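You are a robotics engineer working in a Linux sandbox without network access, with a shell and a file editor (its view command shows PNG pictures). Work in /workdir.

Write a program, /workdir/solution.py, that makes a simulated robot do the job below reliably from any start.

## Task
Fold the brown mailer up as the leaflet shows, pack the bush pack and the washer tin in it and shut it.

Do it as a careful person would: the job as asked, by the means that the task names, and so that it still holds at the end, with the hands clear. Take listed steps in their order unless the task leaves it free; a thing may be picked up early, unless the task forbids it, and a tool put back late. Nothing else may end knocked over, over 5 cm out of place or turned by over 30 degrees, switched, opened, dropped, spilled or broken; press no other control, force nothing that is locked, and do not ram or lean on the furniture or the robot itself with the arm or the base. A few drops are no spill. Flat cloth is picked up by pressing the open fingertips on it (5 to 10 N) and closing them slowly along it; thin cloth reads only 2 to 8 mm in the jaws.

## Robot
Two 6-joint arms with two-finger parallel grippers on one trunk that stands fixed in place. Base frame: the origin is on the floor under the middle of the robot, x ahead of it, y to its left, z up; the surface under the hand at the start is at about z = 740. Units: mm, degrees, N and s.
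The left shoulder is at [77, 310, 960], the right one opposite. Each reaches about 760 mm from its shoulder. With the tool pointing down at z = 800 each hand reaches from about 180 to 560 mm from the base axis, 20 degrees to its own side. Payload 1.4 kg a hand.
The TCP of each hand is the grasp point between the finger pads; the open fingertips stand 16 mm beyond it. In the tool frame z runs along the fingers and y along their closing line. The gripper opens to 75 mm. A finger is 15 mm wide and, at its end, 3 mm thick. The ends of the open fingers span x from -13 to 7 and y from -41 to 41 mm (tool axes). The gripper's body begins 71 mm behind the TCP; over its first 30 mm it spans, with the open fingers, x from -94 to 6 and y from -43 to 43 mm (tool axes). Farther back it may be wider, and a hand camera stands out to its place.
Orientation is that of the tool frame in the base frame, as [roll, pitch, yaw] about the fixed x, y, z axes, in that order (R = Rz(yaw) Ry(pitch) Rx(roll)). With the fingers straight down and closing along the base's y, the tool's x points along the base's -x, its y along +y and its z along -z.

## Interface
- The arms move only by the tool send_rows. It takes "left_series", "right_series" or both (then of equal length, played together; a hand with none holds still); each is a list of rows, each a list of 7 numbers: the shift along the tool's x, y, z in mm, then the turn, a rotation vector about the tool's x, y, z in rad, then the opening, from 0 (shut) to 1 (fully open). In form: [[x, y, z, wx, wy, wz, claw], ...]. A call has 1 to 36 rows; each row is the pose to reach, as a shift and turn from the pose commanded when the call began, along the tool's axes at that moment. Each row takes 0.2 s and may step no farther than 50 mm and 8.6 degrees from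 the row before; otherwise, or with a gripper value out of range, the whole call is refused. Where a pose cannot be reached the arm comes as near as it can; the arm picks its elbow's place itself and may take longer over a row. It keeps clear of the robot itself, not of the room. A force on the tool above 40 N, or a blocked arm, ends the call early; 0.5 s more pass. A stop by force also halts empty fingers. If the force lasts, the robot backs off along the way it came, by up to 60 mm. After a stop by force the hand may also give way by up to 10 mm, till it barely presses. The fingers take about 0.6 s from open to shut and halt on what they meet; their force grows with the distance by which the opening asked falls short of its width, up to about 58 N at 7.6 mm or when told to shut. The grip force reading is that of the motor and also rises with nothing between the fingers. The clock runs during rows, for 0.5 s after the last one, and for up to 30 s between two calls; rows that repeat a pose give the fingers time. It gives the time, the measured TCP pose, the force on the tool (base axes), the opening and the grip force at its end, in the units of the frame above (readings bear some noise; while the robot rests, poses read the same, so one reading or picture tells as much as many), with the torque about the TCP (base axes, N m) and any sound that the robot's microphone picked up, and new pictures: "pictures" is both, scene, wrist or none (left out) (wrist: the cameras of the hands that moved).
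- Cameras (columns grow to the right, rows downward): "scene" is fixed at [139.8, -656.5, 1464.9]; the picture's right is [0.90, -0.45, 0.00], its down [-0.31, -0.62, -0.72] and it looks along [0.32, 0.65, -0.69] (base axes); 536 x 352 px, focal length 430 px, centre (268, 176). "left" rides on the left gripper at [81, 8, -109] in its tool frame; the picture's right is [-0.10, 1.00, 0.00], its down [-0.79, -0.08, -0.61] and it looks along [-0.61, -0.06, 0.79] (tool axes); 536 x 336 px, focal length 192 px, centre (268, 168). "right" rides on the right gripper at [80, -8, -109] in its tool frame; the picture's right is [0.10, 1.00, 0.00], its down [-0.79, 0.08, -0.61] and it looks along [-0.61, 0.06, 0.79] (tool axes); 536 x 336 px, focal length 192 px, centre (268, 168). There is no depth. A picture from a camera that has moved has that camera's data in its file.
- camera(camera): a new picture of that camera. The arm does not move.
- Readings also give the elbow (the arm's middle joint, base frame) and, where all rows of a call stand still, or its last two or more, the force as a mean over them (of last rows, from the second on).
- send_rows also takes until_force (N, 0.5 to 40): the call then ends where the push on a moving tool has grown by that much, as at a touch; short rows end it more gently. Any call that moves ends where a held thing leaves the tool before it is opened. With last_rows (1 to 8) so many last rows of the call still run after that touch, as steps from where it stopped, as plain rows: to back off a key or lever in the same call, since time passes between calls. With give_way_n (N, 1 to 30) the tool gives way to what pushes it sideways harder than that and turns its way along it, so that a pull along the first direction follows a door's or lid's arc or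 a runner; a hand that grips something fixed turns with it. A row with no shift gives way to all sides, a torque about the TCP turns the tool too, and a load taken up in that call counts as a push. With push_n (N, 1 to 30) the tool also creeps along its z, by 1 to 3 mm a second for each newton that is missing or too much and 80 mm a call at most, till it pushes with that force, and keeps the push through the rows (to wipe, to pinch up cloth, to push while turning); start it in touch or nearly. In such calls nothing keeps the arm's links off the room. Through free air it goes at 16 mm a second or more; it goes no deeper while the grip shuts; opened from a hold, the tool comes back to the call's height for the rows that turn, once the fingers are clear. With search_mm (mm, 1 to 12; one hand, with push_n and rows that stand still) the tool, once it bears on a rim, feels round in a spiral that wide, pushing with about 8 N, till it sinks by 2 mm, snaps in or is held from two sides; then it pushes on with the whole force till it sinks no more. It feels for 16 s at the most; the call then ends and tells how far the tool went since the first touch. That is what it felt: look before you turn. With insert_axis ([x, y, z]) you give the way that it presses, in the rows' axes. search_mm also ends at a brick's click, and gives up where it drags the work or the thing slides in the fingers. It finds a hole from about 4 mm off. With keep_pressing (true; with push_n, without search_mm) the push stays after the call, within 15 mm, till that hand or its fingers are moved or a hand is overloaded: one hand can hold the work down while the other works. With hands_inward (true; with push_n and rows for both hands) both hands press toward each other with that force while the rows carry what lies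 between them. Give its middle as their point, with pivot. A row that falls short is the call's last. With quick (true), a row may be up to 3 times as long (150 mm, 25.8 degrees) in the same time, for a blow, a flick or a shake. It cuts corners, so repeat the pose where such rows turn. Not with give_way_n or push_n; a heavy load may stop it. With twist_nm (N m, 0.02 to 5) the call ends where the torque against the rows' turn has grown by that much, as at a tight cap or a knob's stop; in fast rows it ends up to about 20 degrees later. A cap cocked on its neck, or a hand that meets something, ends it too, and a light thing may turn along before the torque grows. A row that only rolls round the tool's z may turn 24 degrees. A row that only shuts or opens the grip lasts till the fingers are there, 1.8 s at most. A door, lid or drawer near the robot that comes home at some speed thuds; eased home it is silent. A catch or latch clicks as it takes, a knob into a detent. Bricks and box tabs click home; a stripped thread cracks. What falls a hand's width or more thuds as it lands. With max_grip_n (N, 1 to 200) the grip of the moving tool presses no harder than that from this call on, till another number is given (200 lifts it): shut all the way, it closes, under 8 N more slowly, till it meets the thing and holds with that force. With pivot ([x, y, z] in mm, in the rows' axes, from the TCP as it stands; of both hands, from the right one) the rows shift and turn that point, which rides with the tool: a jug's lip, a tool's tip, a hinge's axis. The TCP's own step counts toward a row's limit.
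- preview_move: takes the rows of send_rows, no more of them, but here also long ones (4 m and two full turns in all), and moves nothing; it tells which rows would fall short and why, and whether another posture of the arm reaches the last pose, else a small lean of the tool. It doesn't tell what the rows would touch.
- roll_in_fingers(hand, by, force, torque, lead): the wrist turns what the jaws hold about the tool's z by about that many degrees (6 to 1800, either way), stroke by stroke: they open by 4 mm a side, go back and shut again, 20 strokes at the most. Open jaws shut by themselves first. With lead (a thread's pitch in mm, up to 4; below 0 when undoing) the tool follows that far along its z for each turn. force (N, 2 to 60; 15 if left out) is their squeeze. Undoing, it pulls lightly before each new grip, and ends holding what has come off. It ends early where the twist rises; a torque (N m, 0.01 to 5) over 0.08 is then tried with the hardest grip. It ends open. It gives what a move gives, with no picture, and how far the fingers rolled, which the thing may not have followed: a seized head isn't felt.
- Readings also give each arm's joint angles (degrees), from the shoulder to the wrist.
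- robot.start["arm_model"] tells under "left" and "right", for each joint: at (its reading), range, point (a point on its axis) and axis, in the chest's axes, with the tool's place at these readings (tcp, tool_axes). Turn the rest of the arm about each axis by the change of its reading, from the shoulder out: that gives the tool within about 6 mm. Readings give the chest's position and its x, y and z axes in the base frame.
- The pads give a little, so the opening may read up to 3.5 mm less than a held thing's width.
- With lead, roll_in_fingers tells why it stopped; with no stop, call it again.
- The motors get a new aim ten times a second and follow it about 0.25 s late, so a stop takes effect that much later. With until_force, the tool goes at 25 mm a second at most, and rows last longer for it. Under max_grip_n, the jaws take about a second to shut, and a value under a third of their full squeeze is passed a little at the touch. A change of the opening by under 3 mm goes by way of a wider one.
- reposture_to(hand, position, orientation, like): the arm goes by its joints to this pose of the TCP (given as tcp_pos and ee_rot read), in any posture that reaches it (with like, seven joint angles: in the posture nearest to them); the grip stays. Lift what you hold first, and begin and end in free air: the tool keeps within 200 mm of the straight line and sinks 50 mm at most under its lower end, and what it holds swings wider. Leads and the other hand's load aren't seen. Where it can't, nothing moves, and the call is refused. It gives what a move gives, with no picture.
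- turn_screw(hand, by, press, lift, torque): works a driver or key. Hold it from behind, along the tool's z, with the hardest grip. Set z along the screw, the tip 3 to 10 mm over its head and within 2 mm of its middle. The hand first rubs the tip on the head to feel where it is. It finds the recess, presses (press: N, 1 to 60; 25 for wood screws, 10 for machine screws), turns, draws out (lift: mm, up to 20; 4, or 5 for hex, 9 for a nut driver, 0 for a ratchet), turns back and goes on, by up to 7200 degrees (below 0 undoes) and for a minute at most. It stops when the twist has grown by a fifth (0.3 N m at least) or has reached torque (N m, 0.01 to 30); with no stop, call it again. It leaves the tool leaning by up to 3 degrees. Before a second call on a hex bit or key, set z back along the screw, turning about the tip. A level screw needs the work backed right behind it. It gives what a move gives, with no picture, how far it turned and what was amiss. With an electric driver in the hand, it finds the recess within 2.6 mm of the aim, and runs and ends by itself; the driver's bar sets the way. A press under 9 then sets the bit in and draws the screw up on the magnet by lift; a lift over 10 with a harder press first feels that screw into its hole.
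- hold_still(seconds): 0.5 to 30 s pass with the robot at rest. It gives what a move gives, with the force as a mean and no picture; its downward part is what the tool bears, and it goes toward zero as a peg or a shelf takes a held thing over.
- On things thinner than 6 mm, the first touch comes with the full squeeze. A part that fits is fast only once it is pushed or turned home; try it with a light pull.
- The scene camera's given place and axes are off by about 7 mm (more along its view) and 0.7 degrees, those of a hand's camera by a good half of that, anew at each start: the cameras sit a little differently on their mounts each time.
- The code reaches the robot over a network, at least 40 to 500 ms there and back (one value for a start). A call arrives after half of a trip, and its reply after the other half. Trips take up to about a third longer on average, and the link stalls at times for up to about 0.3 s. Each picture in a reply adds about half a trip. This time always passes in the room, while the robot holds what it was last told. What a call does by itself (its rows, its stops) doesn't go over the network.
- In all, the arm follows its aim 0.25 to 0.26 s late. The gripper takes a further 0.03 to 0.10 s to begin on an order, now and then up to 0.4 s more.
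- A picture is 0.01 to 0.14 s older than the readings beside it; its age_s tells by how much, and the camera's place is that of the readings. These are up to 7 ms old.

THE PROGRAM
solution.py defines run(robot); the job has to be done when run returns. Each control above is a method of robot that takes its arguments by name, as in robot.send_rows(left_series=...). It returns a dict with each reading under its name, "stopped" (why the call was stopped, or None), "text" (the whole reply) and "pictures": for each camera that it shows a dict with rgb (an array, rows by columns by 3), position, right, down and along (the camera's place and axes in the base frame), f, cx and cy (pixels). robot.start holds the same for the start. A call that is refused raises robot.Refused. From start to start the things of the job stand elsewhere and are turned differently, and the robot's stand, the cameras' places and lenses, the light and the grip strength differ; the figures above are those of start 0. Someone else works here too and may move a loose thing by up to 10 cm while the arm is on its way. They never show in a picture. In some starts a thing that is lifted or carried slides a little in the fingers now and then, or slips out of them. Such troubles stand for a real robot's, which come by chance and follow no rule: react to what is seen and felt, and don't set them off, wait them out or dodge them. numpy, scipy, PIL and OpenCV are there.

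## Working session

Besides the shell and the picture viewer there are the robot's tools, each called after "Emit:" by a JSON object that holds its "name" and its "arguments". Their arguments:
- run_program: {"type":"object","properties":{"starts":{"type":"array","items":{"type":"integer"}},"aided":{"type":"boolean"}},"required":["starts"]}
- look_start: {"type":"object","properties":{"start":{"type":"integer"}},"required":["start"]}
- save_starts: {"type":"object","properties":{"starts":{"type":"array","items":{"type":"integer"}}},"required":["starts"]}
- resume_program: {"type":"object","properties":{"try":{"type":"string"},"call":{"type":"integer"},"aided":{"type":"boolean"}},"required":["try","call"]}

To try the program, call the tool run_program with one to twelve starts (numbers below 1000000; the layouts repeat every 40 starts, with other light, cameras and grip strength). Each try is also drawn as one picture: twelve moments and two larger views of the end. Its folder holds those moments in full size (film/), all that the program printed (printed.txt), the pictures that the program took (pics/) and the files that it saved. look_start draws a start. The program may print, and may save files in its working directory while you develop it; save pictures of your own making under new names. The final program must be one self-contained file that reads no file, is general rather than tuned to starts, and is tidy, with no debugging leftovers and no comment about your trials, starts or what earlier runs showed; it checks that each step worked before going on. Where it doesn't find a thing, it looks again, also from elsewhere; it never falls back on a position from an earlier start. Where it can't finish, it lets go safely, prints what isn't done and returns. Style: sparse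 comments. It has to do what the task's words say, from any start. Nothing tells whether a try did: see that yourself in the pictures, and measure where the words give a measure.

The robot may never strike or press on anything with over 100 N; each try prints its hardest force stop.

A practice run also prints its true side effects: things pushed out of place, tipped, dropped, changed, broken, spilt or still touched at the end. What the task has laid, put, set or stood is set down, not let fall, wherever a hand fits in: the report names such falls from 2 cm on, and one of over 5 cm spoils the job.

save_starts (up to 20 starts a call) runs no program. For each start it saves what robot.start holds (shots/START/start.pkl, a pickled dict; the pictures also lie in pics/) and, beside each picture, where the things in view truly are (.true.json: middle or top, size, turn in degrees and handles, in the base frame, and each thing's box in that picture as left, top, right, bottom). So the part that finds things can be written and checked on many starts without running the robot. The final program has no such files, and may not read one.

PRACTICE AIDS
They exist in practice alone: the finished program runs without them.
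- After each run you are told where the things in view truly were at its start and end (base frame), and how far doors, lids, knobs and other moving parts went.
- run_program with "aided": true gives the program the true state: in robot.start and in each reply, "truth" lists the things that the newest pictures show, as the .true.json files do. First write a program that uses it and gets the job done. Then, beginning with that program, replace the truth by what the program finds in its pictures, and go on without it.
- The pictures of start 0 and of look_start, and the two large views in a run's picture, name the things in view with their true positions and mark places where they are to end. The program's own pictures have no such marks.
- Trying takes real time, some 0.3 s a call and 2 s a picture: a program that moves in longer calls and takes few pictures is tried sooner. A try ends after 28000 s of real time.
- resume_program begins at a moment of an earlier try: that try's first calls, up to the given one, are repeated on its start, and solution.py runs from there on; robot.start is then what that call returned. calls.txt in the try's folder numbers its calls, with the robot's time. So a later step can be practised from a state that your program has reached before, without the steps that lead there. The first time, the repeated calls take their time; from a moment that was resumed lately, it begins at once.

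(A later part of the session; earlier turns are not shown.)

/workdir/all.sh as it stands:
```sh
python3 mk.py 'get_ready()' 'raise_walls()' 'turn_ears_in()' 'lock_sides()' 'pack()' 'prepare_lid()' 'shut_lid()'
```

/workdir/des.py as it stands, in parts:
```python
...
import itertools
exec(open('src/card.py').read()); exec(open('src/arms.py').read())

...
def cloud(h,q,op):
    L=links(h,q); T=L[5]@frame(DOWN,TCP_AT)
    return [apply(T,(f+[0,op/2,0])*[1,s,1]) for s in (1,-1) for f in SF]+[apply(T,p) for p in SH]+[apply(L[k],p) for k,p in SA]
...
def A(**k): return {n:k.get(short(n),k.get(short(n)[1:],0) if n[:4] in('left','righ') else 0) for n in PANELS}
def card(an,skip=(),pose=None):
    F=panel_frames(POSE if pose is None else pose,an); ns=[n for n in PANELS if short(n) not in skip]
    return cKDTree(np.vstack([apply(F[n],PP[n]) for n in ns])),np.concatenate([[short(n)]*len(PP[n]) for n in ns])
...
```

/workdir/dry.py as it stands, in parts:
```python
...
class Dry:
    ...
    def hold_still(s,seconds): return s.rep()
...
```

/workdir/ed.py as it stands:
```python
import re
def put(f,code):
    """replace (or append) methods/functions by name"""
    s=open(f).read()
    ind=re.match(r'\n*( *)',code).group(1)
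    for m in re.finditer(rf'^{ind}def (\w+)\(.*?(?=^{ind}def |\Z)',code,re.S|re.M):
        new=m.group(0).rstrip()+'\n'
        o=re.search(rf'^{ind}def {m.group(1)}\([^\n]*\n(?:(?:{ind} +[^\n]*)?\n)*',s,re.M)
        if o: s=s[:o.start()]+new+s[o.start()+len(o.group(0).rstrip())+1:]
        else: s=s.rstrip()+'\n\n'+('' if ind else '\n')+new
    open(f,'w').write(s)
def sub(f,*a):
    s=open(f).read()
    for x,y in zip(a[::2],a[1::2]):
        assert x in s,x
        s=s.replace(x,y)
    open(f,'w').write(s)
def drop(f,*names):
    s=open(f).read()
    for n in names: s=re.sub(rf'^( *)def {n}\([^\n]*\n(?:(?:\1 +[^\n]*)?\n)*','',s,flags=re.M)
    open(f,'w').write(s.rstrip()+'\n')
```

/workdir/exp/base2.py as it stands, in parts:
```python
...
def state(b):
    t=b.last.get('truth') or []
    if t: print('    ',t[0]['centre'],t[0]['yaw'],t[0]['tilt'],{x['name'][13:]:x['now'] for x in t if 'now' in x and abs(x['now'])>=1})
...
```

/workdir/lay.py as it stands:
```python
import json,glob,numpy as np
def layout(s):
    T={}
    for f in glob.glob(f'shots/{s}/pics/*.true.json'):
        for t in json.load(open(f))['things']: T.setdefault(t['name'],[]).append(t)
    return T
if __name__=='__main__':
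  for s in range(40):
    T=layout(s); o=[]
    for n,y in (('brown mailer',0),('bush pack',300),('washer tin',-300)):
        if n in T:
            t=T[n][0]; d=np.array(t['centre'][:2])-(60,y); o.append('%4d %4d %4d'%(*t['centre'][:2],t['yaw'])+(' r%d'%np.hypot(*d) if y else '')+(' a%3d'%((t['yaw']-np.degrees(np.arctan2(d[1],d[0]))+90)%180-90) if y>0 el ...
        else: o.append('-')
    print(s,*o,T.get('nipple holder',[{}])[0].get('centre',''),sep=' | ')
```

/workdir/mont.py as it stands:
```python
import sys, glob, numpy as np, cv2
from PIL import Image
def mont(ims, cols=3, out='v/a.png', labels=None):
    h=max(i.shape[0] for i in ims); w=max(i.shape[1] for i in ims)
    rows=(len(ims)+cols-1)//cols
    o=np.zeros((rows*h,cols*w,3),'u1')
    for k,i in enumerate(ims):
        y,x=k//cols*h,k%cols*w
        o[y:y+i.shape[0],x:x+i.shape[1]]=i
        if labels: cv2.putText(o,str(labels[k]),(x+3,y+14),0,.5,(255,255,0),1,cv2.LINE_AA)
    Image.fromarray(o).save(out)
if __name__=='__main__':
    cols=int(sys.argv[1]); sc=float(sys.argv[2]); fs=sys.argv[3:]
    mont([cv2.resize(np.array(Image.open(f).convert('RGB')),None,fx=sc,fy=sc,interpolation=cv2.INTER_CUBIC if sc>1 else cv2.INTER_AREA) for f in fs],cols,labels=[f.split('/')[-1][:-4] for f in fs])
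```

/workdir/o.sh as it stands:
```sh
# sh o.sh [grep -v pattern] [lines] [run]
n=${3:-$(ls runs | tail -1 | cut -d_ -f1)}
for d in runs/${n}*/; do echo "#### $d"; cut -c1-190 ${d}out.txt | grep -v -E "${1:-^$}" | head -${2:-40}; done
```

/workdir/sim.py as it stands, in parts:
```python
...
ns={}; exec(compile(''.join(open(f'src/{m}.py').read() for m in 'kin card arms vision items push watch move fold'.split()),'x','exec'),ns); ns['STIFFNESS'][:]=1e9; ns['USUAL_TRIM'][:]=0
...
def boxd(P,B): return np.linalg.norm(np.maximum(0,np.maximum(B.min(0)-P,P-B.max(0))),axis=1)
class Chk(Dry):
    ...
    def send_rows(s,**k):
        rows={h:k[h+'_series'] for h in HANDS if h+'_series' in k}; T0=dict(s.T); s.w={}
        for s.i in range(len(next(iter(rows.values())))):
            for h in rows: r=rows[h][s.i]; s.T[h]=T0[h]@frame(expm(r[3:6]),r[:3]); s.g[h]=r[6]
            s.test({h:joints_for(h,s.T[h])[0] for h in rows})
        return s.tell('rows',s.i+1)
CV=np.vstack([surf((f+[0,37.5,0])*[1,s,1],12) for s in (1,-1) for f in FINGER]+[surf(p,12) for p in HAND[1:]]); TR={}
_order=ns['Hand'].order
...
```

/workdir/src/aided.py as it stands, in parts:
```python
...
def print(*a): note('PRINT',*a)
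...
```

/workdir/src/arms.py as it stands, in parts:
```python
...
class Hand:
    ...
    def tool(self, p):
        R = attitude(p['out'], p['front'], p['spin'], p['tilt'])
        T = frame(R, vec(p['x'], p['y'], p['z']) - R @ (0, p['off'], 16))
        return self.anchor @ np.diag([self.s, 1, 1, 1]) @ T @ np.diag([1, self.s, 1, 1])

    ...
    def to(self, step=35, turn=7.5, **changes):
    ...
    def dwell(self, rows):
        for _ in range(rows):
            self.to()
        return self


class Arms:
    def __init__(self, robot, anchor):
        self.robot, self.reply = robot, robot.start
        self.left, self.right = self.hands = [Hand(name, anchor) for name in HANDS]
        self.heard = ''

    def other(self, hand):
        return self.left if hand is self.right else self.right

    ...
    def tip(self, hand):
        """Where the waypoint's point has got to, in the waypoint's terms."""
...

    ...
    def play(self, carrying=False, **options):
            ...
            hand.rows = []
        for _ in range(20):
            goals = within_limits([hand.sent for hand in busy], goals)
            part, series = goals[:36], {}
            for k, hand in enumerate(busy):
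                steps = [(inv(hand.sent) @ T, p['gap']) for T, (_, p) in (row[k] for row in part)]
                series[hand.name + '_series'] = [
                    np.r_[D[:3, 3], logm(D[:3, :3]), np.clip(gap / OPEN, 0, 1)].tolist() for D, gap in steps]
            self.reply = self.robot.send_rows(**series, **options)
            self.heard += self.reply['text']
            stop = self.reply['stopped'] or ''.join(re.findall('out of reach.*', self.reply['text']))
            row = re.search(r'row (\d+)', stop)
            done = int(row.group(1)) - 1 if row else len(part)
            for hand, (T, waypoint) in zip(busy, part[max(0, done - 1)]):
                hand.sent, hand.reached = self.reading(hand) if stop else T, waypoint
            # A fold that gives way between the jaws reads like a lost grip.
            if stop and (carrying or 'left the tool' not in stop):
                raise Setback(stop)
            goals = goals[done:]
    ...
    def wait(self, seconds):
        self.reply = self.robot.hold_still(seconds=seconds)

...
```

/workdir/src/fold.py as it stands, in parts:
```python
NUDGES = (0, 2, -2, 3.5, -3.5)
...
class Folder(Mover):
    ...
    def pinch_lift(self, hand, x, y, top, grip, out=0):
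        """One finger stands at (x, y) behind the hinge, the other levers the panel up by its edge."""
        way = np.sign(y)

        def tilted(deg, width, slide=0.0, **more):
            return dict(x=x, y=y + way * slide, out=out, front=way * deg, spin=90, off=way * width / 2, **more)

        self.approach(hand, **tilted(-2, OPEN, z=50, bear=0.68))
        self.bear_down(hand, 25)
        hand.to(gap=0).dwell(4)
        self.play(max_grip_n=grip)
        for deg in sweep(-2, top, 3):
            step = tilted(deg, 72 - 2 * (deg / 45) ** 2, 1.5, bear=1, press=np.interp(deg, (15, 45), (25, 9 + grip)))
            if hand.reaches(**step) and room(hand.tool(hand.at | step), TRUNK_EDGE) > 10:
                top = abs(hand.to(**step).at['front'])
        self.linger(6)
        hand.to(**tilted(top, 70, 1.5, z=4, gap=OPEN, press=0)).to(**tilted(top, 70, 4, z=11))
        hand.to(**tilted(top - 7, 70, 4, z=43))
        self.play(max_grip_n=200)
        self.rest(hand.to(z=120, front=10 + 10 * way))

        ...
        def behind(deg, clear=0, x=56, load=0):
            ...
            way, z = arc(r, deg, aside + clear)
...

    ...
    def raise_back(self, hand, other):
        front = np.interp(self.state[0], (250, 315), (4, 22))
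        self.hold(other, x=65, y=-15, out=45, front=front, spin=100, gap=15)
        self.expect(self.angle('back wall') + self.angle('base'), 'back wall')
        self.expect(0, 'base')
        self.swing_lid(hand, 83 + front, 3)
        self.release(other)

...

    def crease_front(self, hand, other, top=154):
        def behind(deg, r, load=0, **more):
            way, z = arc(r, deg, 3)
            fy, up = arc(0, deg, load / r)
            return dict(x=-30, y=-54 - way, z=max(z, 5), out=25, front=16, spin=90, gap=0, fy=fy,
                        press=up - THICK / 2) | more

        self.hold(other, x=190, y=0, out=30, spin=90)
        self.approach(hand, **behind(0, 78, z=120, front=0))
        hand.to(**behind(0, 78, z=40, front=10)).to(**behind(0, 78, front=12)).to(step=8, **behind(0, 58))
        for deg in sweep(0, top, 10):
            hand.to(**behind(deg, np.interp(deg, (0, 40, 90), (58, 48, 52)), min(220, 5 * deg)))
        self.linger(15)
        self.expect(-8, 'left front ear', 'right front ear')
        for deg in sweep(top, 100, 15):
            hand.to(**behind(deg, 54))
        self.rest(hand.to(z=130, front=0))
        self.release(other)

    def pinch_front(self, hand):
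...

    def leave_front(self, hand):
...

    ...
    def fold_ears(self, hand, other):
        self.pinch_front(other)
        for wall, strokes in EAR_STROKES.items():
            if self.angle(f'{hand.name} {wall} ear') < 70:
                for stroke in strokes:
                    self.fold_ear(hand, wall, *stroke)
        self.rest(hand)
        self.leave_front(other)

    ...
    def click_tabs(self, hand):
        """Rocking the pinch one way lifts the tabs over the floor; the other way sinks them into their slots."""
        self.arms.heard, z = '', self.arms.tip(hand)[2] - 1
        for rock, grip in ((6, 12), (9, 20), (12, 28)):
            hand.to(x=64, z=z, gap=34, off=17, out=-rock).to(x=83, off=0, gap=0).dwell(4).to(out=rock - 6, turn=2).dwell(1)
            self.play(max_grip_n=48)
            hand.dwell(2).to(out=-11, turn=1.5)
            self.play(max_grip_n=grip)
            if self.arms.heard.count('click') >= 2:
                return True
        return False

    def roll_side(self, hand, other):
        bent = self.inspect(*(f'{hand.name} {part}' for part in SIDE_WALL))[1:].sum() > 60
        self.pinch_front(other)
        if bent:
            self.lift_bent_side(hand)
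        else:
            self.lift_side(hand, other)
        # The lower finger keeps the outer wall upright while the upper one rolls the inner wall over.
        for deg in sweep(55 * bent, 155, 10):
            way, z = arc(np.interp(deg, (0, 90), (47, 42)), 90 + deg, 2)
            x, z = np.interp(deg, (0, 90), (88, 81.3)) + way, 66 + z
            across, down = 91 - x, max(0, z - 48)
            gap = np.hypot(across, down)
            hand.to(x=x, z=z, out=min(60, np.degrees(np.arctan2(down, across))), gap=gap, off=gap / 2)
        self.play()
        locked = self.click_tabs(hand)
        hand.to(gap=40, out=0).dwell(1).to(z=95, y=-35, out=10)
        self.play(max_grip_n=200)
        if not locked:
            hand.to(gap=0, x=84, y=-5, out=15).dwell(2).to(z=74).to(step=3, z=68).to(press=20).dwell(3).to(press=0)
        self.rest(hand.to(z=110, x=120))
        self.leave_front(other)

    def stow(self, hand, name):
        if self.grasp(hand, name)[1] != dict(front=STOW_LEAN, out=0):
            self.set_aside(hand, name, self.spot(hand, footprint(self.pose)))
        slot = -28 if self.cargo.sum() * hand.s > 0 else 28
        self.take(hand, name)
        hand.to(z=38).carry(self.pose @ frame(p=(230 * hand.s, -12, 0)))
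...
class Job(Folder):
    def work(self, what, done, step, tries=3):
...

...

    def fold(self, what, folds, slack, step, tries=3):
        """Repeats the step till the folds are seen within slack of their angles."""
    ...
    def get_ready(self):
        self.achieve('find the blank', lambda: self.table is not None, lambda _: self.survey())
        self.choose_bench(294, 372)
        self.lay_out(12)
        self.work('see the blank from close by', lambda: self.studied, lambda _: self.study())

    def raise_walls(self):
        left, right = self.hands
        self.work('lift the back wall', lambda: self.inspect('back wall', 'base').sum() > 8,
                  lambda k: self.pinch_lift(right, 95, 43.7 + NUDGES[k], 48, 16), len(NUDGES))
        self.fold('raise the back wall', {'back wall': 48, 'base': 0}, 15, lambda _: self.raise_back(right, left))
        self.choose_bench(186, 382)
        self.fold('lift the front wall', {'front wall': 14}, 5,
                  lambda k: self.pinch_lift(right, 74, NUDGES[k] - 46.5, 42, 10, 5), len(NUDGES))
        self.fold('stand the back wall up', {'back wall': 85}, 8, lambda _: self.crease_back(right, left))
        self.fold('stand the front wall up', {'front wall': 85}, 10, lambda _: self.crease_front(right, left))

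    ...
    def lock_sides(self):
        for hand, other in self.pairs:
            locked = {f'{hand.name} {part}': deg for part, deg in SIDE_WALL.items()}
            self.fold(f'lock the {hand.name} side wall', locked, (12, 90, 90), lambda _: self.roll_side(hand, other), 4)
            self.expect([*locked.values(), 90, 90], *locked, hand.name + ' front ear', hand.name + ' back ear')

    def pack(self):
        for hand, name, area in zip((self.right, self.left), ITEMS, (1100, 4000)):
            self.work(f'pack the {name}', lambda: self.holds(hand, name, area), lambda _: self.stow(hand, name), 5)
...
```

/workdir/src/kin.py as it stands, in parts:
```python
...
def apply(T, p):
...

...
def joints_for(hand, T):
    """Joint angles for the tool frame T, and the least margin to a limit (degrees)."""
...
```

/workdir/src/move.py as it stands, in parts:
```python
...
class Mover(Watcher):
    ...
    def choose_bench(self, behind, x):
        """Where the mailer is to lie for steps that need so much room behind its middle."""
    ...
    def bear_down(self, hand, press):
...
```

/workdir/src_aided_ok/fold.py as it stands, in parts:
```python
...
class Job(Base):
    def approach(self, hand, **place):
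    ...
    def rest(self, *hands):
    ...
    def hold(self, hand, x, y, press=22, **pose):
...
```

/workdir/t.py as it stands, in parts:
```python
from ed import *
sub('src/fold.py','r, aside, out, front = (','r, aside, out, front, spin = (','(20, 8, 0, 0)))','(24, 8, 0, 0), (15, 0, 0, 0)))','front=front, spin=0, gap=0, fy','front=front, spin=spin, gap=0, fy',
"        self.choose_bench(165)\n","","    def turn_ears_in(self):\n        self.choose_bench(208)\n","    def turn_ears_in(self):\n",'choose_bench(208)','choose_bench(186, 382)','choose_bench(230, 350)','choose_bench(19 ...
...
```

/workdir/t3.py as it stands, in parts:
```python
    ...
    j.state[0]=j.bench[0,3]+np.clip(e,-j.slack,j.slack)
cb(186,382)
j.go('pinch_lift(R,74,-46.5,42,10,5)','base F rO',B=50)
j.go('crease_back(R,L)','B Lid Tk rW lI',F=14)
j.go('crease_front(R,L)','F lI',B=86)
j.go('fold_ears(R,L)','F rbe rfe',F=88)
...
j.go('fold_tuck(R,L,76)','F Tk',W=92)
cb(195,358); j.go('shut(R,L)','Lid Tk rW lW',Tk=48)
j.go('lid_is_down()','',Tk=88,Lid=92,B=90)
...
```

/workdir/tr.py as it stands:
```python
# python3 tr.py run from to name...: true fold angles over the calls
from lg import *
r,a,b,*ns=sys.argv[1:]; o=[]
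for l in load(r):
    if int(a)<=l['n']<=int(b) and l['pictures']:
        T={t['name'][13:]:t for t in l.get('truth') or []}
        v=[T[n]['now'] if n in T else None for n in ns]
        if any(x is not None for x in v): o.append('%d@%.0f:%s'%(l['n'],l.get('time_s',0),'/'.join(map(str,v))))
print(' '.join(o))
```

Emit:
{"name": "resume_program", "arguments": {"try": "062_start87", "call": 331, "aided": true}}

```text
start 87: the program ran to its end; ended at 690 s after 17 calls; force stops 0; side effects: none; picture: runs/065_start87/film.png
truly, at the start (base frame, mm): brown mailer middle [438.0, -77.0, 741.0], turned -79.0 degrees; bush pack middle [518.0, 252.0, 750.0], turned -142.0 degrees; brown mailer inside top [442.0, -76.0, 743.0], turned -79.0 degrees; washer tin middle [665.0, -247.0, 749.0], turned -48.0 degrees; brown mailer right front ear middle [376.0, -200.0, 741.0], turned to -0.0 degrees (shut 90.0, open 0.0); brown mailer left inner wall middle [401.0, 112.0, 741.0], turned to 0.0 degrees (shut 90.0, open 0.0); brown mailer front wall middle [354.0, -94.0, 741.0], turned to 0.0 degrees (shut 90.0, open 0.0); brown mailer left front ear middle [334.0, 13.0, 741.0], turned to -0.0 degrees (shut 90.0, open 0.0); brown mailer left wall top middle [408.0, 77.0, 741.0], turned to 0.0 degrees (shut 90.0, open 0.0); brown mailer left outer wall middle [415.0, 42.0, 741.0], turned to -0.0 degrees (shut 90.0, open 0.0); brown mailer right outer wall middle [462.0, -196.0, 741.0], turned to -0.0 degrees (shut 90.0, open 0.0); brown mailer right wall top middle [469.0, -231.0, 741.0], turned to 0.0 degrees (shut 90.0, open 0.0); brown mailer right inner wall middle [475.0, -265.0, 741.0], turned to 0.0 degrees (shut 90.0, open 0.0); brown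 mailer left back ear middle [501.0, 46.0, 741.0], turned to 0.0 degrees (shut 90.0, open 0.0); brown mailer right back ear middle [543.0, -167.0, 741.0], turned to 0.0 degrees (shut 90.0, open 0.0); brown mailer back wall middle [523.0, -60.0, 741.0], turned to -0.0 degrees (shut 90.0, open 0.0)
truly, at the end (base frame, mm): brown mailer middle [371.0, 3.0, 741.0], turned -86.0 degrees; bush pack middle [518.0, 252.0, 750.0], turned -142.0 degrees; brown mailer inside top [375.0, 3.0, 743.0], turned -86.0 degrees; washer tin middle [665.0, -247.0, 749.0], turned -48.0 degrees; brown mailer right wall top middle [377.0, -82.0, 807.0], turned to 84.3 degrees (shut 90.0, open 0.0); brown mailer right lid wing middle [439.0, -94.0, 859.0], turned to 0.1 degrees (shut 90.0, open 0.0); brown mailer right inner wall middle [376.0, -79.0, 775.0], turned to 95.0 degrees (shut 90.0, open 0.0); brown mailer right outer wall middle [377.0, -86.0, 774.0], turned to 89.6 degrees (shut 90.0, open 0.0); brown mailer right back ear middle [409.0, -80.0, 774.0], turned to 89.5 degrees (shut 90.0, open 0.0); brown mailer lid middle [432.0, 7.0, 859.0], turned to 1.0 degrees (shut 90.0, open 0.0); brown mailer tuck flap middle [436.0, 7.0, 940.0], turned to 0.6 degrees (shut 90.0, open 0.0); brown mailer front wall middle [317.0, -1.0, 774.0], turned to 89.9 degrees (shut 90.0, open 0.0); brown mailer back wall middle [427.0, 7.0, 774.0], turned to 85.9 degrees (shut 90.0, open 0.0); brown mailer left front ear middle [335.0, 83.0, 773.0], turned to 96.0 degrees (shut 90.0, open 0.0); brown mailer left back ear middle [397.0, 89.0, 774.0], turned to 92.5 degrees (shut 90.0, open 0.0); brown mailer left lid wing middle [425.0, 108.0, 859.0], turned to 0.0 degrees (shut 90.0, open 0.0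)
truly, parts that move: brown mailer right front ear turns from 90 (shut) to 0 (open) degrees: -0 at the start, -24.6 to 161.8 on the way, 89.5 at the end; brown mailer left inner wall turns from 90 (shut) to 0 (open) degrees: 0 at the start, 0 to 0.7 on the way, 0.5 at the end; brown mailer front wall turns from 90 (shut) to 0 (open) degrees: 0 at the start, 0 to 147 on the way, 89.9 at the end; brown mailer left front ear turns from 90 (shut) to 0 (open) degrees: -0 at the start, -24.6 to 161.5 on the way, 96 at the end; brown mailer left wall top turns from 90 (shut) to 0 (open) degrees: 0 at the start, -0.6 to 0 on the way, -0.1 at the end; brown mailer left outer wall turns from 90 (shut) to 0 (open) degrees: -0 at the start, -0.4 to 9 on the way, 0.7 at the end; brown mailer right outer wall turns from 90 (shut) to 0 (open) degrees: -0 at the start, -0 to 90.4 on the way, 89.6 at the end; brown mailer right wall top turns from 90 (shut) to 0 (open) degrees: 0 at the start, 0 to 98.7 on the way, 84.3 at the end
```

```bash
cd /workdir; sh o.sh '^==' 20; python3 tr.py 65 331 360 'right wall top' 'right inner wall' 'right outer wall'; python3 lg.py 2 1 65:335 336r
```

```text
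#### runs/065_start87/
335 look 0.93 (370.8 3.5 0.1 y-86.4 t0) F90 B86 rfe90 rbe90 rO90 rT73 rI106 lfe96 lbe93 | err [-2,3,1] rT=80 rI=100
  ! 337 heard: click, click
  337 (370.9 3.6 0.0 y-86.4 t0) rT80 rI99 | r e[0,-2,-1] F[-2,3,8] op0
  340 (370.9 3.6 0.2 y-86.4 t0)  | r e[1,-3,-3] F[0,0,17] op0
  343 (370.8 3.5 1.3 y-86.3 t1) rT85 rI96 | r e[4,-5,-6] F[0,-1,26] op0
  346 (370.8 2.8 0.0 y-86.0 t0)  | r e[1,1,-2] F[0,-1,-2] op0
331@666:72.9/106.2/89.8 334@671:72.9/106.2/89.8 335@671:72.9/106.2/89.8 337@675:80.4/98.8/89.6 340@679:81.2/98.8/89.7 343@683:84.8/95.5/89.6 346@687:84.3/95.0/89.6
```

```bash
cd /workdir; python3 - <<'E'
from ed import *
sub('src/fold.py',"        self.arms.heard, z = '', self.arms.tip(hand)[2] - 1\n        for rock, grip in ((6, 12), (9, 20), (12, 28)):","        z = self.arms.tip(hand)[2] - 1\n        for rock, grip in ((6, 12), (9, 20), (12, 28)):",
"""            if self.arms.heard.count('click') >= 2:
                return True
        return False
""","""            if self.arms.clicks >= 2:
                return
""","""        self.pinch_front(other)
        if bent:""","""        self.arms.clicks = 0
        self.pinch_front(other)
        if bent:""","locked = self.click_tabs(hand)","self.click_tabs(hand)",
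"""        if not locked:
            hand.to(gap=0, x=84, y=-5, out=15).dwell(2).to(z=74).to(step=3, z=68).to(press=20).dwell(3).to(press=0)
        self.rest(hand.to(z=110, x=120))
        self.leave_front(other)
""","""        self.rest(hand.to(z=110, x=120))
        self.leave_front(other)

    def press_wall(self, hand, x):
        self.approach(hand, x=x, y=-5, z=120, out=6, spin=90, gap=0)
        hand.to(z=76).to(step=3, z=68).to(press=6).dwell(2).to(press=13).dwell(3).to(press=0)
        self.rest(hand.to(z=120))
""","""            self.fold(f'lock the {hand.name} side wall', locked""","""            self.fold(f'roll the {hand.name} wall in', locked""",
"""hand.name + ' front ear', hand.name + ' back ear')
""","""hand.name + ' front ear', hand.name + ' back ear')
            self.work(f'click the {hand.name} tabs home', lambda: self.arms.clicks >= 2,
                      lambda k: self.press_wall(hand, 80 - NUDGES[k]), len(NUDGES))
""","""        front = np.interp(self.state[0], (250, 315), (4, 22))
        self.hold(other, x=65, y=-15, out=45, front=front, spin=100, gap=15)""","""        y, front, spin = (np.interp(self.state[0], (255, 335), v) for v in ((-3, -15), (3, 22), (86, 100)))
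        self.hold(other, x=65, y=y, out=45, front=front, spin=spin, gap=15)""",
"out=25, front=16, spin=90, gap=0, fy=fy,\n                        press","out=25, front=min(16, lean + deg / 4), spin=min(90, 82 + deg / 8),\n                        gap=0, fy=fy, press",
"def crease_front(self, hand, other, top=154)","def crease_front(self, hand, other, lean, top=154)",
"""        self.approach(hand, **behind(0, 78, z=120, front=0))
        hand.to(**behind(0, 78, z=40, front=10)).to(**behind(0, 78, front=12)).to(step=8, **behind(0, 58))""",
"""        self.approach(hand, **behind(0, 76, z=120, front=0))
        hand.to(z=30).to(step=15, z=5).to(step=8, turn=4, **behind(0, 58))""",
"lambda _: self.crease_front(right, left))","lambda k: self.crease_front(right, left, 14 - 3 * k))",
"self.choose_bench(294, 372)","self.choose_bench(294, 380)","self.choose_bench(186, 382)","self.choose_bench(180, 388)",
"        self.bear_down(hand, 25)\n","        self.bear_down(hand, 18 + grip / 2.4)\n","(25, 9 + grip)","(18 + grip / 2.4, 9 + grip)")
E
sed -i 's/cb(186,382)/cb(180,388)/; s/crease_front(R,L)/crease_front(R,L,14)/; s/cb(195,358)/cb(226,358)/' t3.py; echo "j.go('press_wall(R,80)','rT',Lid=0,Tk=0,W=0,B=86)" >> t3.py
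python3 t3.py 1 -12 | cut -c1-260 | grep -E 'trunk|raise_back|hold|crease_front|swing|press_wall'; echo; python3 t3.py 26 -20 | tail -1;  echo; python3 t3.py 26 12 | grep -E 'joint|:\[|crease_front'| cut -c1-200; echo;  python3 t3.py 1 13 | grep leaflet | cut -c1-200
```

```text
   press_wall 3 rows 29 r:j5/Tk 1@4
trunk {'takel': (17, 0, 0, 22, 27, 0), 'set_asidel': (18, 0, 0, 38, 27, 0), 'pinch_liftr': (18, 95, 45, 2, 39, 24), 'raise_backl': (0, 65, -3, 2, 3, 15), 'releasel': (0, 65, -3, 2, 3, 14), 'crease_frontr': (3, -30, -121, 5, 7, 0), 'stowr': (16, 0, 0, 38, 27, 0

trunk {'crease_frontr': (8, -30, -121, 5, 7, 0)}


   swing_lid 13 rows 33 r:plate/leaflet 7@14
   swing_lid 13 rows 34 r:plate/leaflet 1@10
   fold_ear 11 rows 10 r:j5/leaflet 5@9
   swing_lid 16 rows 21 l:plate/leaflet 7@7
   shut 18 rows 7 l:j5/leaflet 0@2
   shut 35 rows 13 l:j5/leaflet 2@2
```

```bash
cd /workdir; cat > /tmp/s.py <<'E'
from sim import *
import itertools
ns['STIFFNESS'][:]=(250,250,200,14,14,12)
TB=box((-60,165),(-430,430),(790,862))
def tr(h,p): P=apply(sim._order(h,p),CV); d=np.where(boxd(P,TB)>0,boxd(P,TB),P[:,0]-165); return d.min()
import sim
h=ns['Hand']('left',ns['upright'](252,0)); o=[]
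K=card(A(B=84),('base','lO','lT','lI','F','lfe'),h.anchor)[0]
for x,y,out,front,spin in itertools.product((65,),(-10,0,10,20),(15,30,45),(-5,0,5,12,20),(70,80,90,100,110)):
    p=dict(ns['REST'],x=x,y=y,z=2,out=out,front=front,spin=spin,gap=15); q,m=joints_for('left',h.tool(p))
    a=min(tr(h,p),tr(h,p|dict(press=20)),tr(h,p|dict(z=40))); b=K.query(np.vstack(cloud('left',q,15)),distance_upper_bound=40)[0].min()
    o.append((round(min(a,b,3*m)),round(a),round(min(b,99)),round(m),y,out,front,spin))
print(*sorted(o)[::-1][:6],sep='\n')
h=ns['Hand']('right',ns['upright'](368,0))
for out in (10,25,40):
  for spin in (70,80,90): print(out,spin,[round(tr(h,dict(ns['REST'],x=-30,y=-54-r,z=5,out=out,front=f,spin=spin))) for r,f in ((76,0),(76,-5),(67,0),(67,7),(58,7),(58,14))])
E
PYTHONPATH=. python3 /tmp/s.py
```

```text
Traceback (most recent call last):
  File "/tmp/s.py", line 1, in <module>
    from sim import *
  File "/workdir/sim.py", line 2, in <module>
    import sys,des,pickle
  File "/workdir/des.py", line 2, in <module>
    from geo import *
  File "/workdir/geo.py", line 2, in <module>
    from kin import *
  File "/workdir/src/kin.py", line 5, in <module>
    import cv2
ModuleNotFoundError: No module named 'cv2'
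```

```bash
cd /workdir; cp /tmp/s.py t6.py; python3 t6.py; head -3 geo.py
```

```text
(9, 9, 10, 39, 20, 15, 12, 90)
(8, 16, 8, 27, 0, 45, -5, 90)
(8, 13, 8, 24, 10, 45, 0, 90)
(8, 8, 8, 26, -10, 45, -5, 80)
(6, 12, 6, 22, 20, 45, 5, 90)
(6, 6, 12, 24, -10, 45, -5, 90)
10 70 [12, 19, 21, 11, 20, 11]
10 80 [10, 17, 19, 9, 18, 9]
10 90 [10, 18, 20, 9, 18, 9]
25 70 [12, 19, 21, 11, 20, 11]
25 80 [10, 17, 19, 9, 18, 9]
25 90 [10, 18, 20, 9, 18, 9]
40 70 [12, 19, 21, 11, 20, 11]
40 80 [10, 17, 19, 9, 18, 9]
40 90 [10, 18, 20, 9, 18, 9]
trunk {}
import sys; sys.path.insert(0,'src')
from kin import *
def box(x,y,z): return vec(*[(a,b,c) for a in x for b in y for c in z])
```

```bash
cd /workdir; python3 - <<'E'
from ed import *
sub('src/fold.py',"(255, 335), v) for v in ((-3, -15), (3, 22), (86, 100))","(252, 345), v) for v in ((8, -15), (-1, 22), (90, 100))",
"self.approach(hand, x=x, y=-5, z=120, out=6, spin=90, gap=0)","self.approach(hand, x=x, y=-10, z=120, out=6, front=15, spin=90, gap=0)")
sub('src/arms.py',"        self.heard = ''\n","        self.clicks = 0\n","            self.heard += self.reply['text']\n","",
"self.reply = self.robot.send_rows(**series, **options)","self.take_in(self.robot.send_rows(**series, **options))",
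"self.reply = self.robot.hold_still(seconds=seconds)","self.take_in(self.robot.hold_still(seconds=seconds))",
"    def other(self, hand):","""    def take_in(self, reply):
        self.reply = reply
        self.clicks += reply['text'].count('click')

    def other(self, hand):""")
E
for a in "1 -12" "0 -12" "2 -12"; do python3 t3.py $a | cut -c1-260 | grep -E 'trunk|raise_back|hold|crease_front|swing|press_wall|^\['; done; sh all.sh
```

```text
trunk {'takel': (17, 0, 0, 22, 27, 0), 'set_asidel': (18, 0, 0, 38, 27, 0), 'pinch_liftr': (18, 95, 45, 2, 39, 24), 'raise_backl': (8, 65, 8, 2, -1, 22), 'releasel': (16, 65, 8, 2, -1, 14), 'crease_frontr': (3, -30, -121, 5, 7, 0), 'stowr': (16, 0, 0, 38, 27, 
[349.   0. -90.] 361.0
trunk {'crease_frontr': (16, -30, -121, 5, 7, 0)}
[349.   0. -90.] 361.0
trunk {'crease_frontr': (16, -30, -121, 5, 7, 0)}
```

Emit:
{"name": "run_program", "arguments": {"starts": [121,144,86,106,73,71,49,54,79,69,55,63], "aided": true}}

```text
start 121: the program ran to its end; ended at 1283 s after 625 calls; force stops 1, the hardest at 40 N; side effects: none; picture: runs/066_start121/film.png
truly, at the start (base frame, mm): brown mailer middle [284.0, -111.0, 741.0], turned -134.0 degrees; bush pack middle [222.0, 126.0, 750.0], turned -102.0 degrees; brown mailer inside top [287.0, -114.0, 743.0], turned -134.0 degrees; washer tin middle [271.0, -398.0, 749.0], turned -153.0 degrees; brown mailer left front ear middle [299.0, 27.0, 741.0], turned to -0.0 degrees (shut 90.0, open 0.0); brown mailer front wall middle [222.0, -51.0, 741.0], turned to 0.0 degrees (shut 90.0, open 0.0); brown mailer left outer wall middle [368.0, -24.0, 741.0], turned to -0.0 degrees (shut 90.0, open 0.0); brown mailer left wall top middle [393.0,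 2.0, 741.0], turned to 0.0 degrees (shut 90.0, open 0.0); brown mailer left inner wall middle [418.0, 27.0, 741.0], turned to 0.0 degrees (shut 90.0, open 0.0); brown mailer right lid wing middle [337.0, -303.0, 741.0], turned to 0.0 degrees (shut 90.0, open 0.0); brown mailer left back ear middle [421.0, -92.0, 741.0], turned to 0.0 degrees (shut 90.0, open 0.0); brown mailer back wall middle [346.0, -171.0, 741.0], turned to -0.0 degrees (shut 90.0, open 0.0); brown mailer right front ear middle [147.0, -130.0, 741.0], turned to -0.0 degrees (shut 90.0, open 0.0); brown mailer right back ear middle [270.0, -248.0, 741.0], turned to 0.0 degrees (shut 90.0, open 0.0); brown mailer lid middle [407.0, -230.0, 741.0], turned to -0.0 degrees (shut 90.0, open 0.0); brown mailer right outer wall middle [200.0, -198.0, 741.0], turned to -0.0 degrees (shut 90.0, open 0.0)
truly, at the end (base frame, mm): test nipple middle [342.0, 380.0, 766.0], turned -90.0 degrees; test nipple middle [390.0, 380.0, 766.0], turned -90.0 degrees; blanking slide middle [341.0, 465.0, 799.0], turned -90.0 degrees; sealing sleeve middle [273.0, 360.0, 749.0], turned -90.0 degrees; nipple holder middle [390.0, 380.0, 750.0], turned -90.0 degrees; test nipple middle [438.0, 380.0, 766.0], turned -90.0 degrees; blanking slide middle [389.0, 465.0, 799.0], turned -90.0 degrees; blanking slide middle [437.0, 465.0, 799.0], turned -90.0 degrees; sealing sleeve middle [269.0, 420.0, 749.0], turned -90.0 degrees; brown mailer left wall top middle [331.0, 81.0, 807.0], turned to 79.7 degrees (shut 90.0, open 0.0); brown mailer right wall top middle [326.0, -89.0, 807.0], turned to 82.5 degrees (shut 90.0, open 0.0); slide holder middle [390.0, 465.0, 755.0], turned -90.0 degrees; brown mailer left outer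 wall middle [331.0, 84.0, 774.0], turned to 89.7 degrees (shut 90.0, open 0.0); brown mailer right outer wall middle [326.0, -93.0, 774.0], turned to 89.6 degrees (shut 90.0, open 0.0); brown mailer left inner wall middle [331.0, 77.0, 776.0], turned to 99.6 degrees (shut 90.0, open 0.0); brown mailer right inner wall middle [326.0, -86.0, 775.0], turned to 96.8 degrees (shut 90.0, open 0.0)
truly, parts that move: brown mailer left front ear turns from 90 (shut) to 0 (open) degrees: -0 at the start, -30 to 161.6 on the way, 89.5 at the end; brown mailer front wall turns from 90 (shut) to 0 (open) degrees: 0 at the start, 0 to 149 on the way, 89.1 at the end; brown mailer left outer wall turns from 90 (shut) to 0 (open) degrees: -0 at the start, -0.4 to 90.4 on the way, 89.7 at the end; brown mailer left wall top turns from 90 (shut) to 0 (open) degrees: 0 at the start, -0.7 to 98.1 on the way, 79.7 at the end; brown mailer left inner wall turns from 90 (shut) to 0 (open) degrees: 0 at the start, 0 to 116.6 on the way, 99.6 at the end; brown mailer right lid wing turns from 90 (shut) to 0 (open) degrees: 0 at the start, 0 to 154.5 on the way, 91.3 at the end; brown mailer left back ear turns from 90 (shut) to 0 (open) degrees: 0 at the start, -27 to 159 on the way, 89.5 at the end; brown mailer back wall turns from 90 (shut) to 0 (open) degrees: -0 at the start, -0 to 147.5 on the way, 90.4 at the end

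start 144: the program ran to its end; ended at 1235 s after 554 calls; force stops 0; side effects: none; picture: runs/066_start144/film.png
truly, at the start (base frame, mm): brown mailer middle [522.0, 9.0, 741.0], turned 129.0 degrees; bush pack middle [535.0, 319.0, 750.0], turned 118.0 degrees; brown mailer inside top [519.0, 7.0, 743.0], turned 129.0 degrees; washer tin middle [624.0, -246.0, 749.0], turned 139.0 degrees; brown mailer right inner wall middle [402.0, 159.0, 741.0], turned to 0.0 degrees (shut 90.0, open 0.0); brown mailer right back ear middle [387.0, 41.0, 741.0], turned to 0.0 degrees (shut 90.0, open 0.0); brown mailer right wall top middle [424.0, 132.0, 741.0], turned to 0.0 degrees (shut 90.0, open 0.0); brown mailer right outer wall middle [446.0, 104.0, 741.0], turned to -0.0 degrees (shut 90.0, open 0.0); brown mailer right lid wing middle [325.0, -19.0, 741.0], turned to 0.0 degrees (shut 90.0, open 0.0); brown mailer right front ear middle [520.0, 147.0, 741.0], turned to -0.0 degrees (shut 90.0, open 0.0); brown mailer back wall middle [454.0, -45.0, 741.0], turned to -0.0 degrees (shut 90.0, open 0.0); brown mailer lid middle [388.0, -98.0, 741.0], turned to -0.0 degrees (shut 90.0, open 0.0); brown mailer tuck flap middle [324.0, -148.0, 741.0], turned to -0.0 degrees (shut 90.0, open 0.0); brown mailer front wall middle [589.0, 63.0, 741.0], turned to 0.0 degrees (shut 90.0, open 0.0); brown mailer left lid wing middle [451.0, -177.0, 741.0], turned to 0.0 degrees (shut 90.0, open 0.0); brown mailer left back ear middle [523.0, -129.0, 741.0], turned to 0.0 degrees (shut 90.0, open 0.0)
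truly, at the end (base frame, mm): brown mailer middle [380.0, 11.0, 743.0], turned -86.0 degrees; bush pack middle [380.0, 40.0, 754.0], turned -176.0 degrees; brown mailer inside top [384.0, 11.0, 744.0], turned -86.0 degrees; washer tin middle [380.0, -28.0, 753.0], turned 140.0 degrees; brown mailer left lid wing middle [462.0, 118.0, 856.0], turned to 1.3 degrees (shut 90.0, open 0.0); brown mailer left wall top middle [372.0, 95.0, 808.0], turned to 79.8 degrees (shut 90.0, open 0.0); brown mailer right wall top middle [384.0, -74.0, 808.0], turned to 79.7 degrees (shut 90.0, open 0.0); brown mailer right lid wing middle [476.0, -84.0, 856.0], turned to 1.2 degrees (shut 90.0, open 0.0); brown mailer left outer wall middle [373.0, 99.0, 775.0], turned to 89.6 degrees (shut 90.0, open 0.0); brown mailer left inner wall middle [373.0, 92.0, 777.0], turned to 99.5 degrees (shut 90.0, open 0.0); brown mailer left back ear middle [446.0, 122.0, 770.0], turned to -28.8 degrees (shut 90.0, open 0.0); brown mailer right outer wall middle [385.0, -78.0, 775.0], turned to 89.7 degrees (shut 90.0, open 0.0); brown mailer right inner wall middle [385.0, -71.0, 777.0], turned to 99.5 degrees (shut 90.0, open 0.0); brown mailer right back ear middle [462.0, -90.0, 770.0], turned to -28.7 degrees (shut 90.0, open 0.0); brown mailer tuck flap middle [494.0, 19.0, 933.0], turned to 0.4 degrees (shut 90.0, open 0.0); brown mailer lid middle [470.0, 17.0, 856.0], turned to 0.2 degrees (shut 90.0, open 0.0)
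truly, parts that move: brown mailer right inner wall turns from 90 (shut) to 0 (open) degrees: 0 at the start, 0 to 111.1 on the way, 99.5 at the end; brown mailer right back ear turns from 90 (shut) to 0 (open) degrees: 0 at the start, -50.2 to 1.2 on the way, -28.7 at the end; brown mailer right wall top turns from 90 (shut) to 0 (open) degrees: 0 at the start, 0 to 98.8 on the way, 79.7 at the end; brown mailer right outer wall turns from 90 (shut) to 0 (open) degrees: -0 at the start, -0.5 to 90.4 on the way, 89.7 at the end; brown mailer right lid wing turns from 90 (shut) to 0 (open) degrees: 0 at the start, 0 to 1.4 on the way, 1.2 at the end; brown mailer right front ear turns from 90 (shut) to 0 (open) degrees: -0 at the start, -27.8 to 161.6 on the way, 89.5 at the end; brown mailer back wall turns from 90 (shut) to 0 (open) degrees: -0 at the start, -0 to 153.8 on the way, 70.7 at the end; brown mailer lid turns from 90 (shut) to 0 (open) degrees: -0 at the start, -1.4 to 7.7 on the way, 0.2 at the end

start 86: the program ran to its end; ended at 1189 s after 535 calls; force stops 1, the hardest at 43 N; side effects: none; picture: runs/066_start86/film.png
truly, at the start (base frame, mm): brown mailer middle [345.0, -165.0, 741.0], turned -9.0 degrees; bush pack middle [417.0, 262.0, 750.0], turned -114.0 degrees; brown mailer inside top [345.0, -161.0, 743.0], turned -9.0 degrees; washer tin middle [368.0, -505.0, 749.0], turned 47.0 degrees; blanking slide middle [341.0, 465.0, 799.0], turned -90.0 degrees; test nipple middle [342.0, 380.0, 766.0], turned -90.0 degrees; blanking slide middle [389.0, 465.0, 799.0], turned -90.0 degrees; test nipple middle [390.0, 380.0, 766.0], turned -90.0 degrees; sealing sleeve middle [273.0, 360.0, 749.0], turned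 -90.0 degrees; sealing sleeve middle [269.0, 420.0, 749.0], turned -90.0 degrees; nipple holder middle [390.0, 380.0, 750.0], turned -90.0 degrees; blanking slide middle [437.0, 465.0, 799.0], turned -90.0 degrees; test nipple middle [438.0, 380.0, 766.0], turned -90.0 degrees; sealing sleeve middle [273.0, 480.0, 749.0], turned -90.0 degrees; slide holder middle [390.0, 465.0, 755.0], turned -90.0 degrees; brown mailer front wall middle [331.0, -250.0, 741.0], turned to 0.0 degrees (shut 90.0, open 0.0)
truly, at the end (base frame, mm): brown mailer middle [378.0, 3.0, 743.0], turned -91.0 degrees; bush pack middle [382.0, 33.0, 754.0], turned 179.0 degrees; brown mailer inside top [382.0, 3.0, 744.0], turned -91.0 degrees; washer tin middle [380.0, -35.0, 753.0], turned 44.0 degrees; test nipple middle [342.0, 380.0, 766.0], turned -90.0 degrees; test nipple middle [390.0, 380.0, 766.0], turned -90.0 degrees; sealing sleeve middle [273.0, 360.0, 749.0], turned -90.0 degrees; blanking slide middle [341.0, 465.0, 799.0], turned -90.0 degrees; nipple holder middle [390.0, 380.0, 750.0], turned -90.0 degrees; blanking slide middle [389.0, 465.0, 799.0], turned -90.0 degrees; test nipple middle [438.0, 380.0, 766.0], turned -90.0 degrees; sealing sleeve middle [269.0, 420.0, 749.0], turned -90.0 degrees; blanking slide middle [437.0, 465.0, 799.0], turned -90.0 degrees; brown mailer left lid wing middle [468.0, 102.0, 856.0], turned to 1.3 degrees (shut 90.0, open 0.0); brown mailer right lid wing middle [464.0, -99.0, 856.0], turned to 1.3 degrees (shut 90.0, open 0.0); brown mailer left wall top middle [378.0, 88.0, 808.0], turned to 79.4 degrees (shut 90.0, open 0.0)
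truly, parts that move: brown mailer front wall turns from 90 (shut) to 0 (open) degrees: 0 at the start, -0.1 to 147.9 on the way, 91.2 at the end; brown mailer right front ear turns from 90 (shut) to 0 (open) degrees: -0 at the start, -27.5 to 161.5 on the way, 89.5 at the end; brown mailer left front ear turns from 90 (shut) to 0 (open) degrees: -0 at the start, -27.5 to 161.1 on the way, 89.5 at the end; brown mailer left outer wall turns from 90 (shut) to 0 (open) degrees: -0 at the start, -0.3 to 90.4 on the way, 89.7 at the end; brown mailer right outer wall turns from 90 (shut) to 0 (open) degrees: -0 at the start, -0 to 90.4 on the way, 89.7 at the end; brown mailer right wall top turns from 90 (shut) to 0 (open) degrees: 0 at the start, -0.1 to 98.8 on the way, 75.2 at the end; brown mailer tuck flap turns from 90 (shut) to 0 (open) degrees: -0 at the start, -0 to 0.8 on the way, 0.5 at the end; brown mailer back wall turns from 90 (shut) to 0 (open) degrees: -0 at the start, -0 to 154.5 on the way, 72.4 at the end

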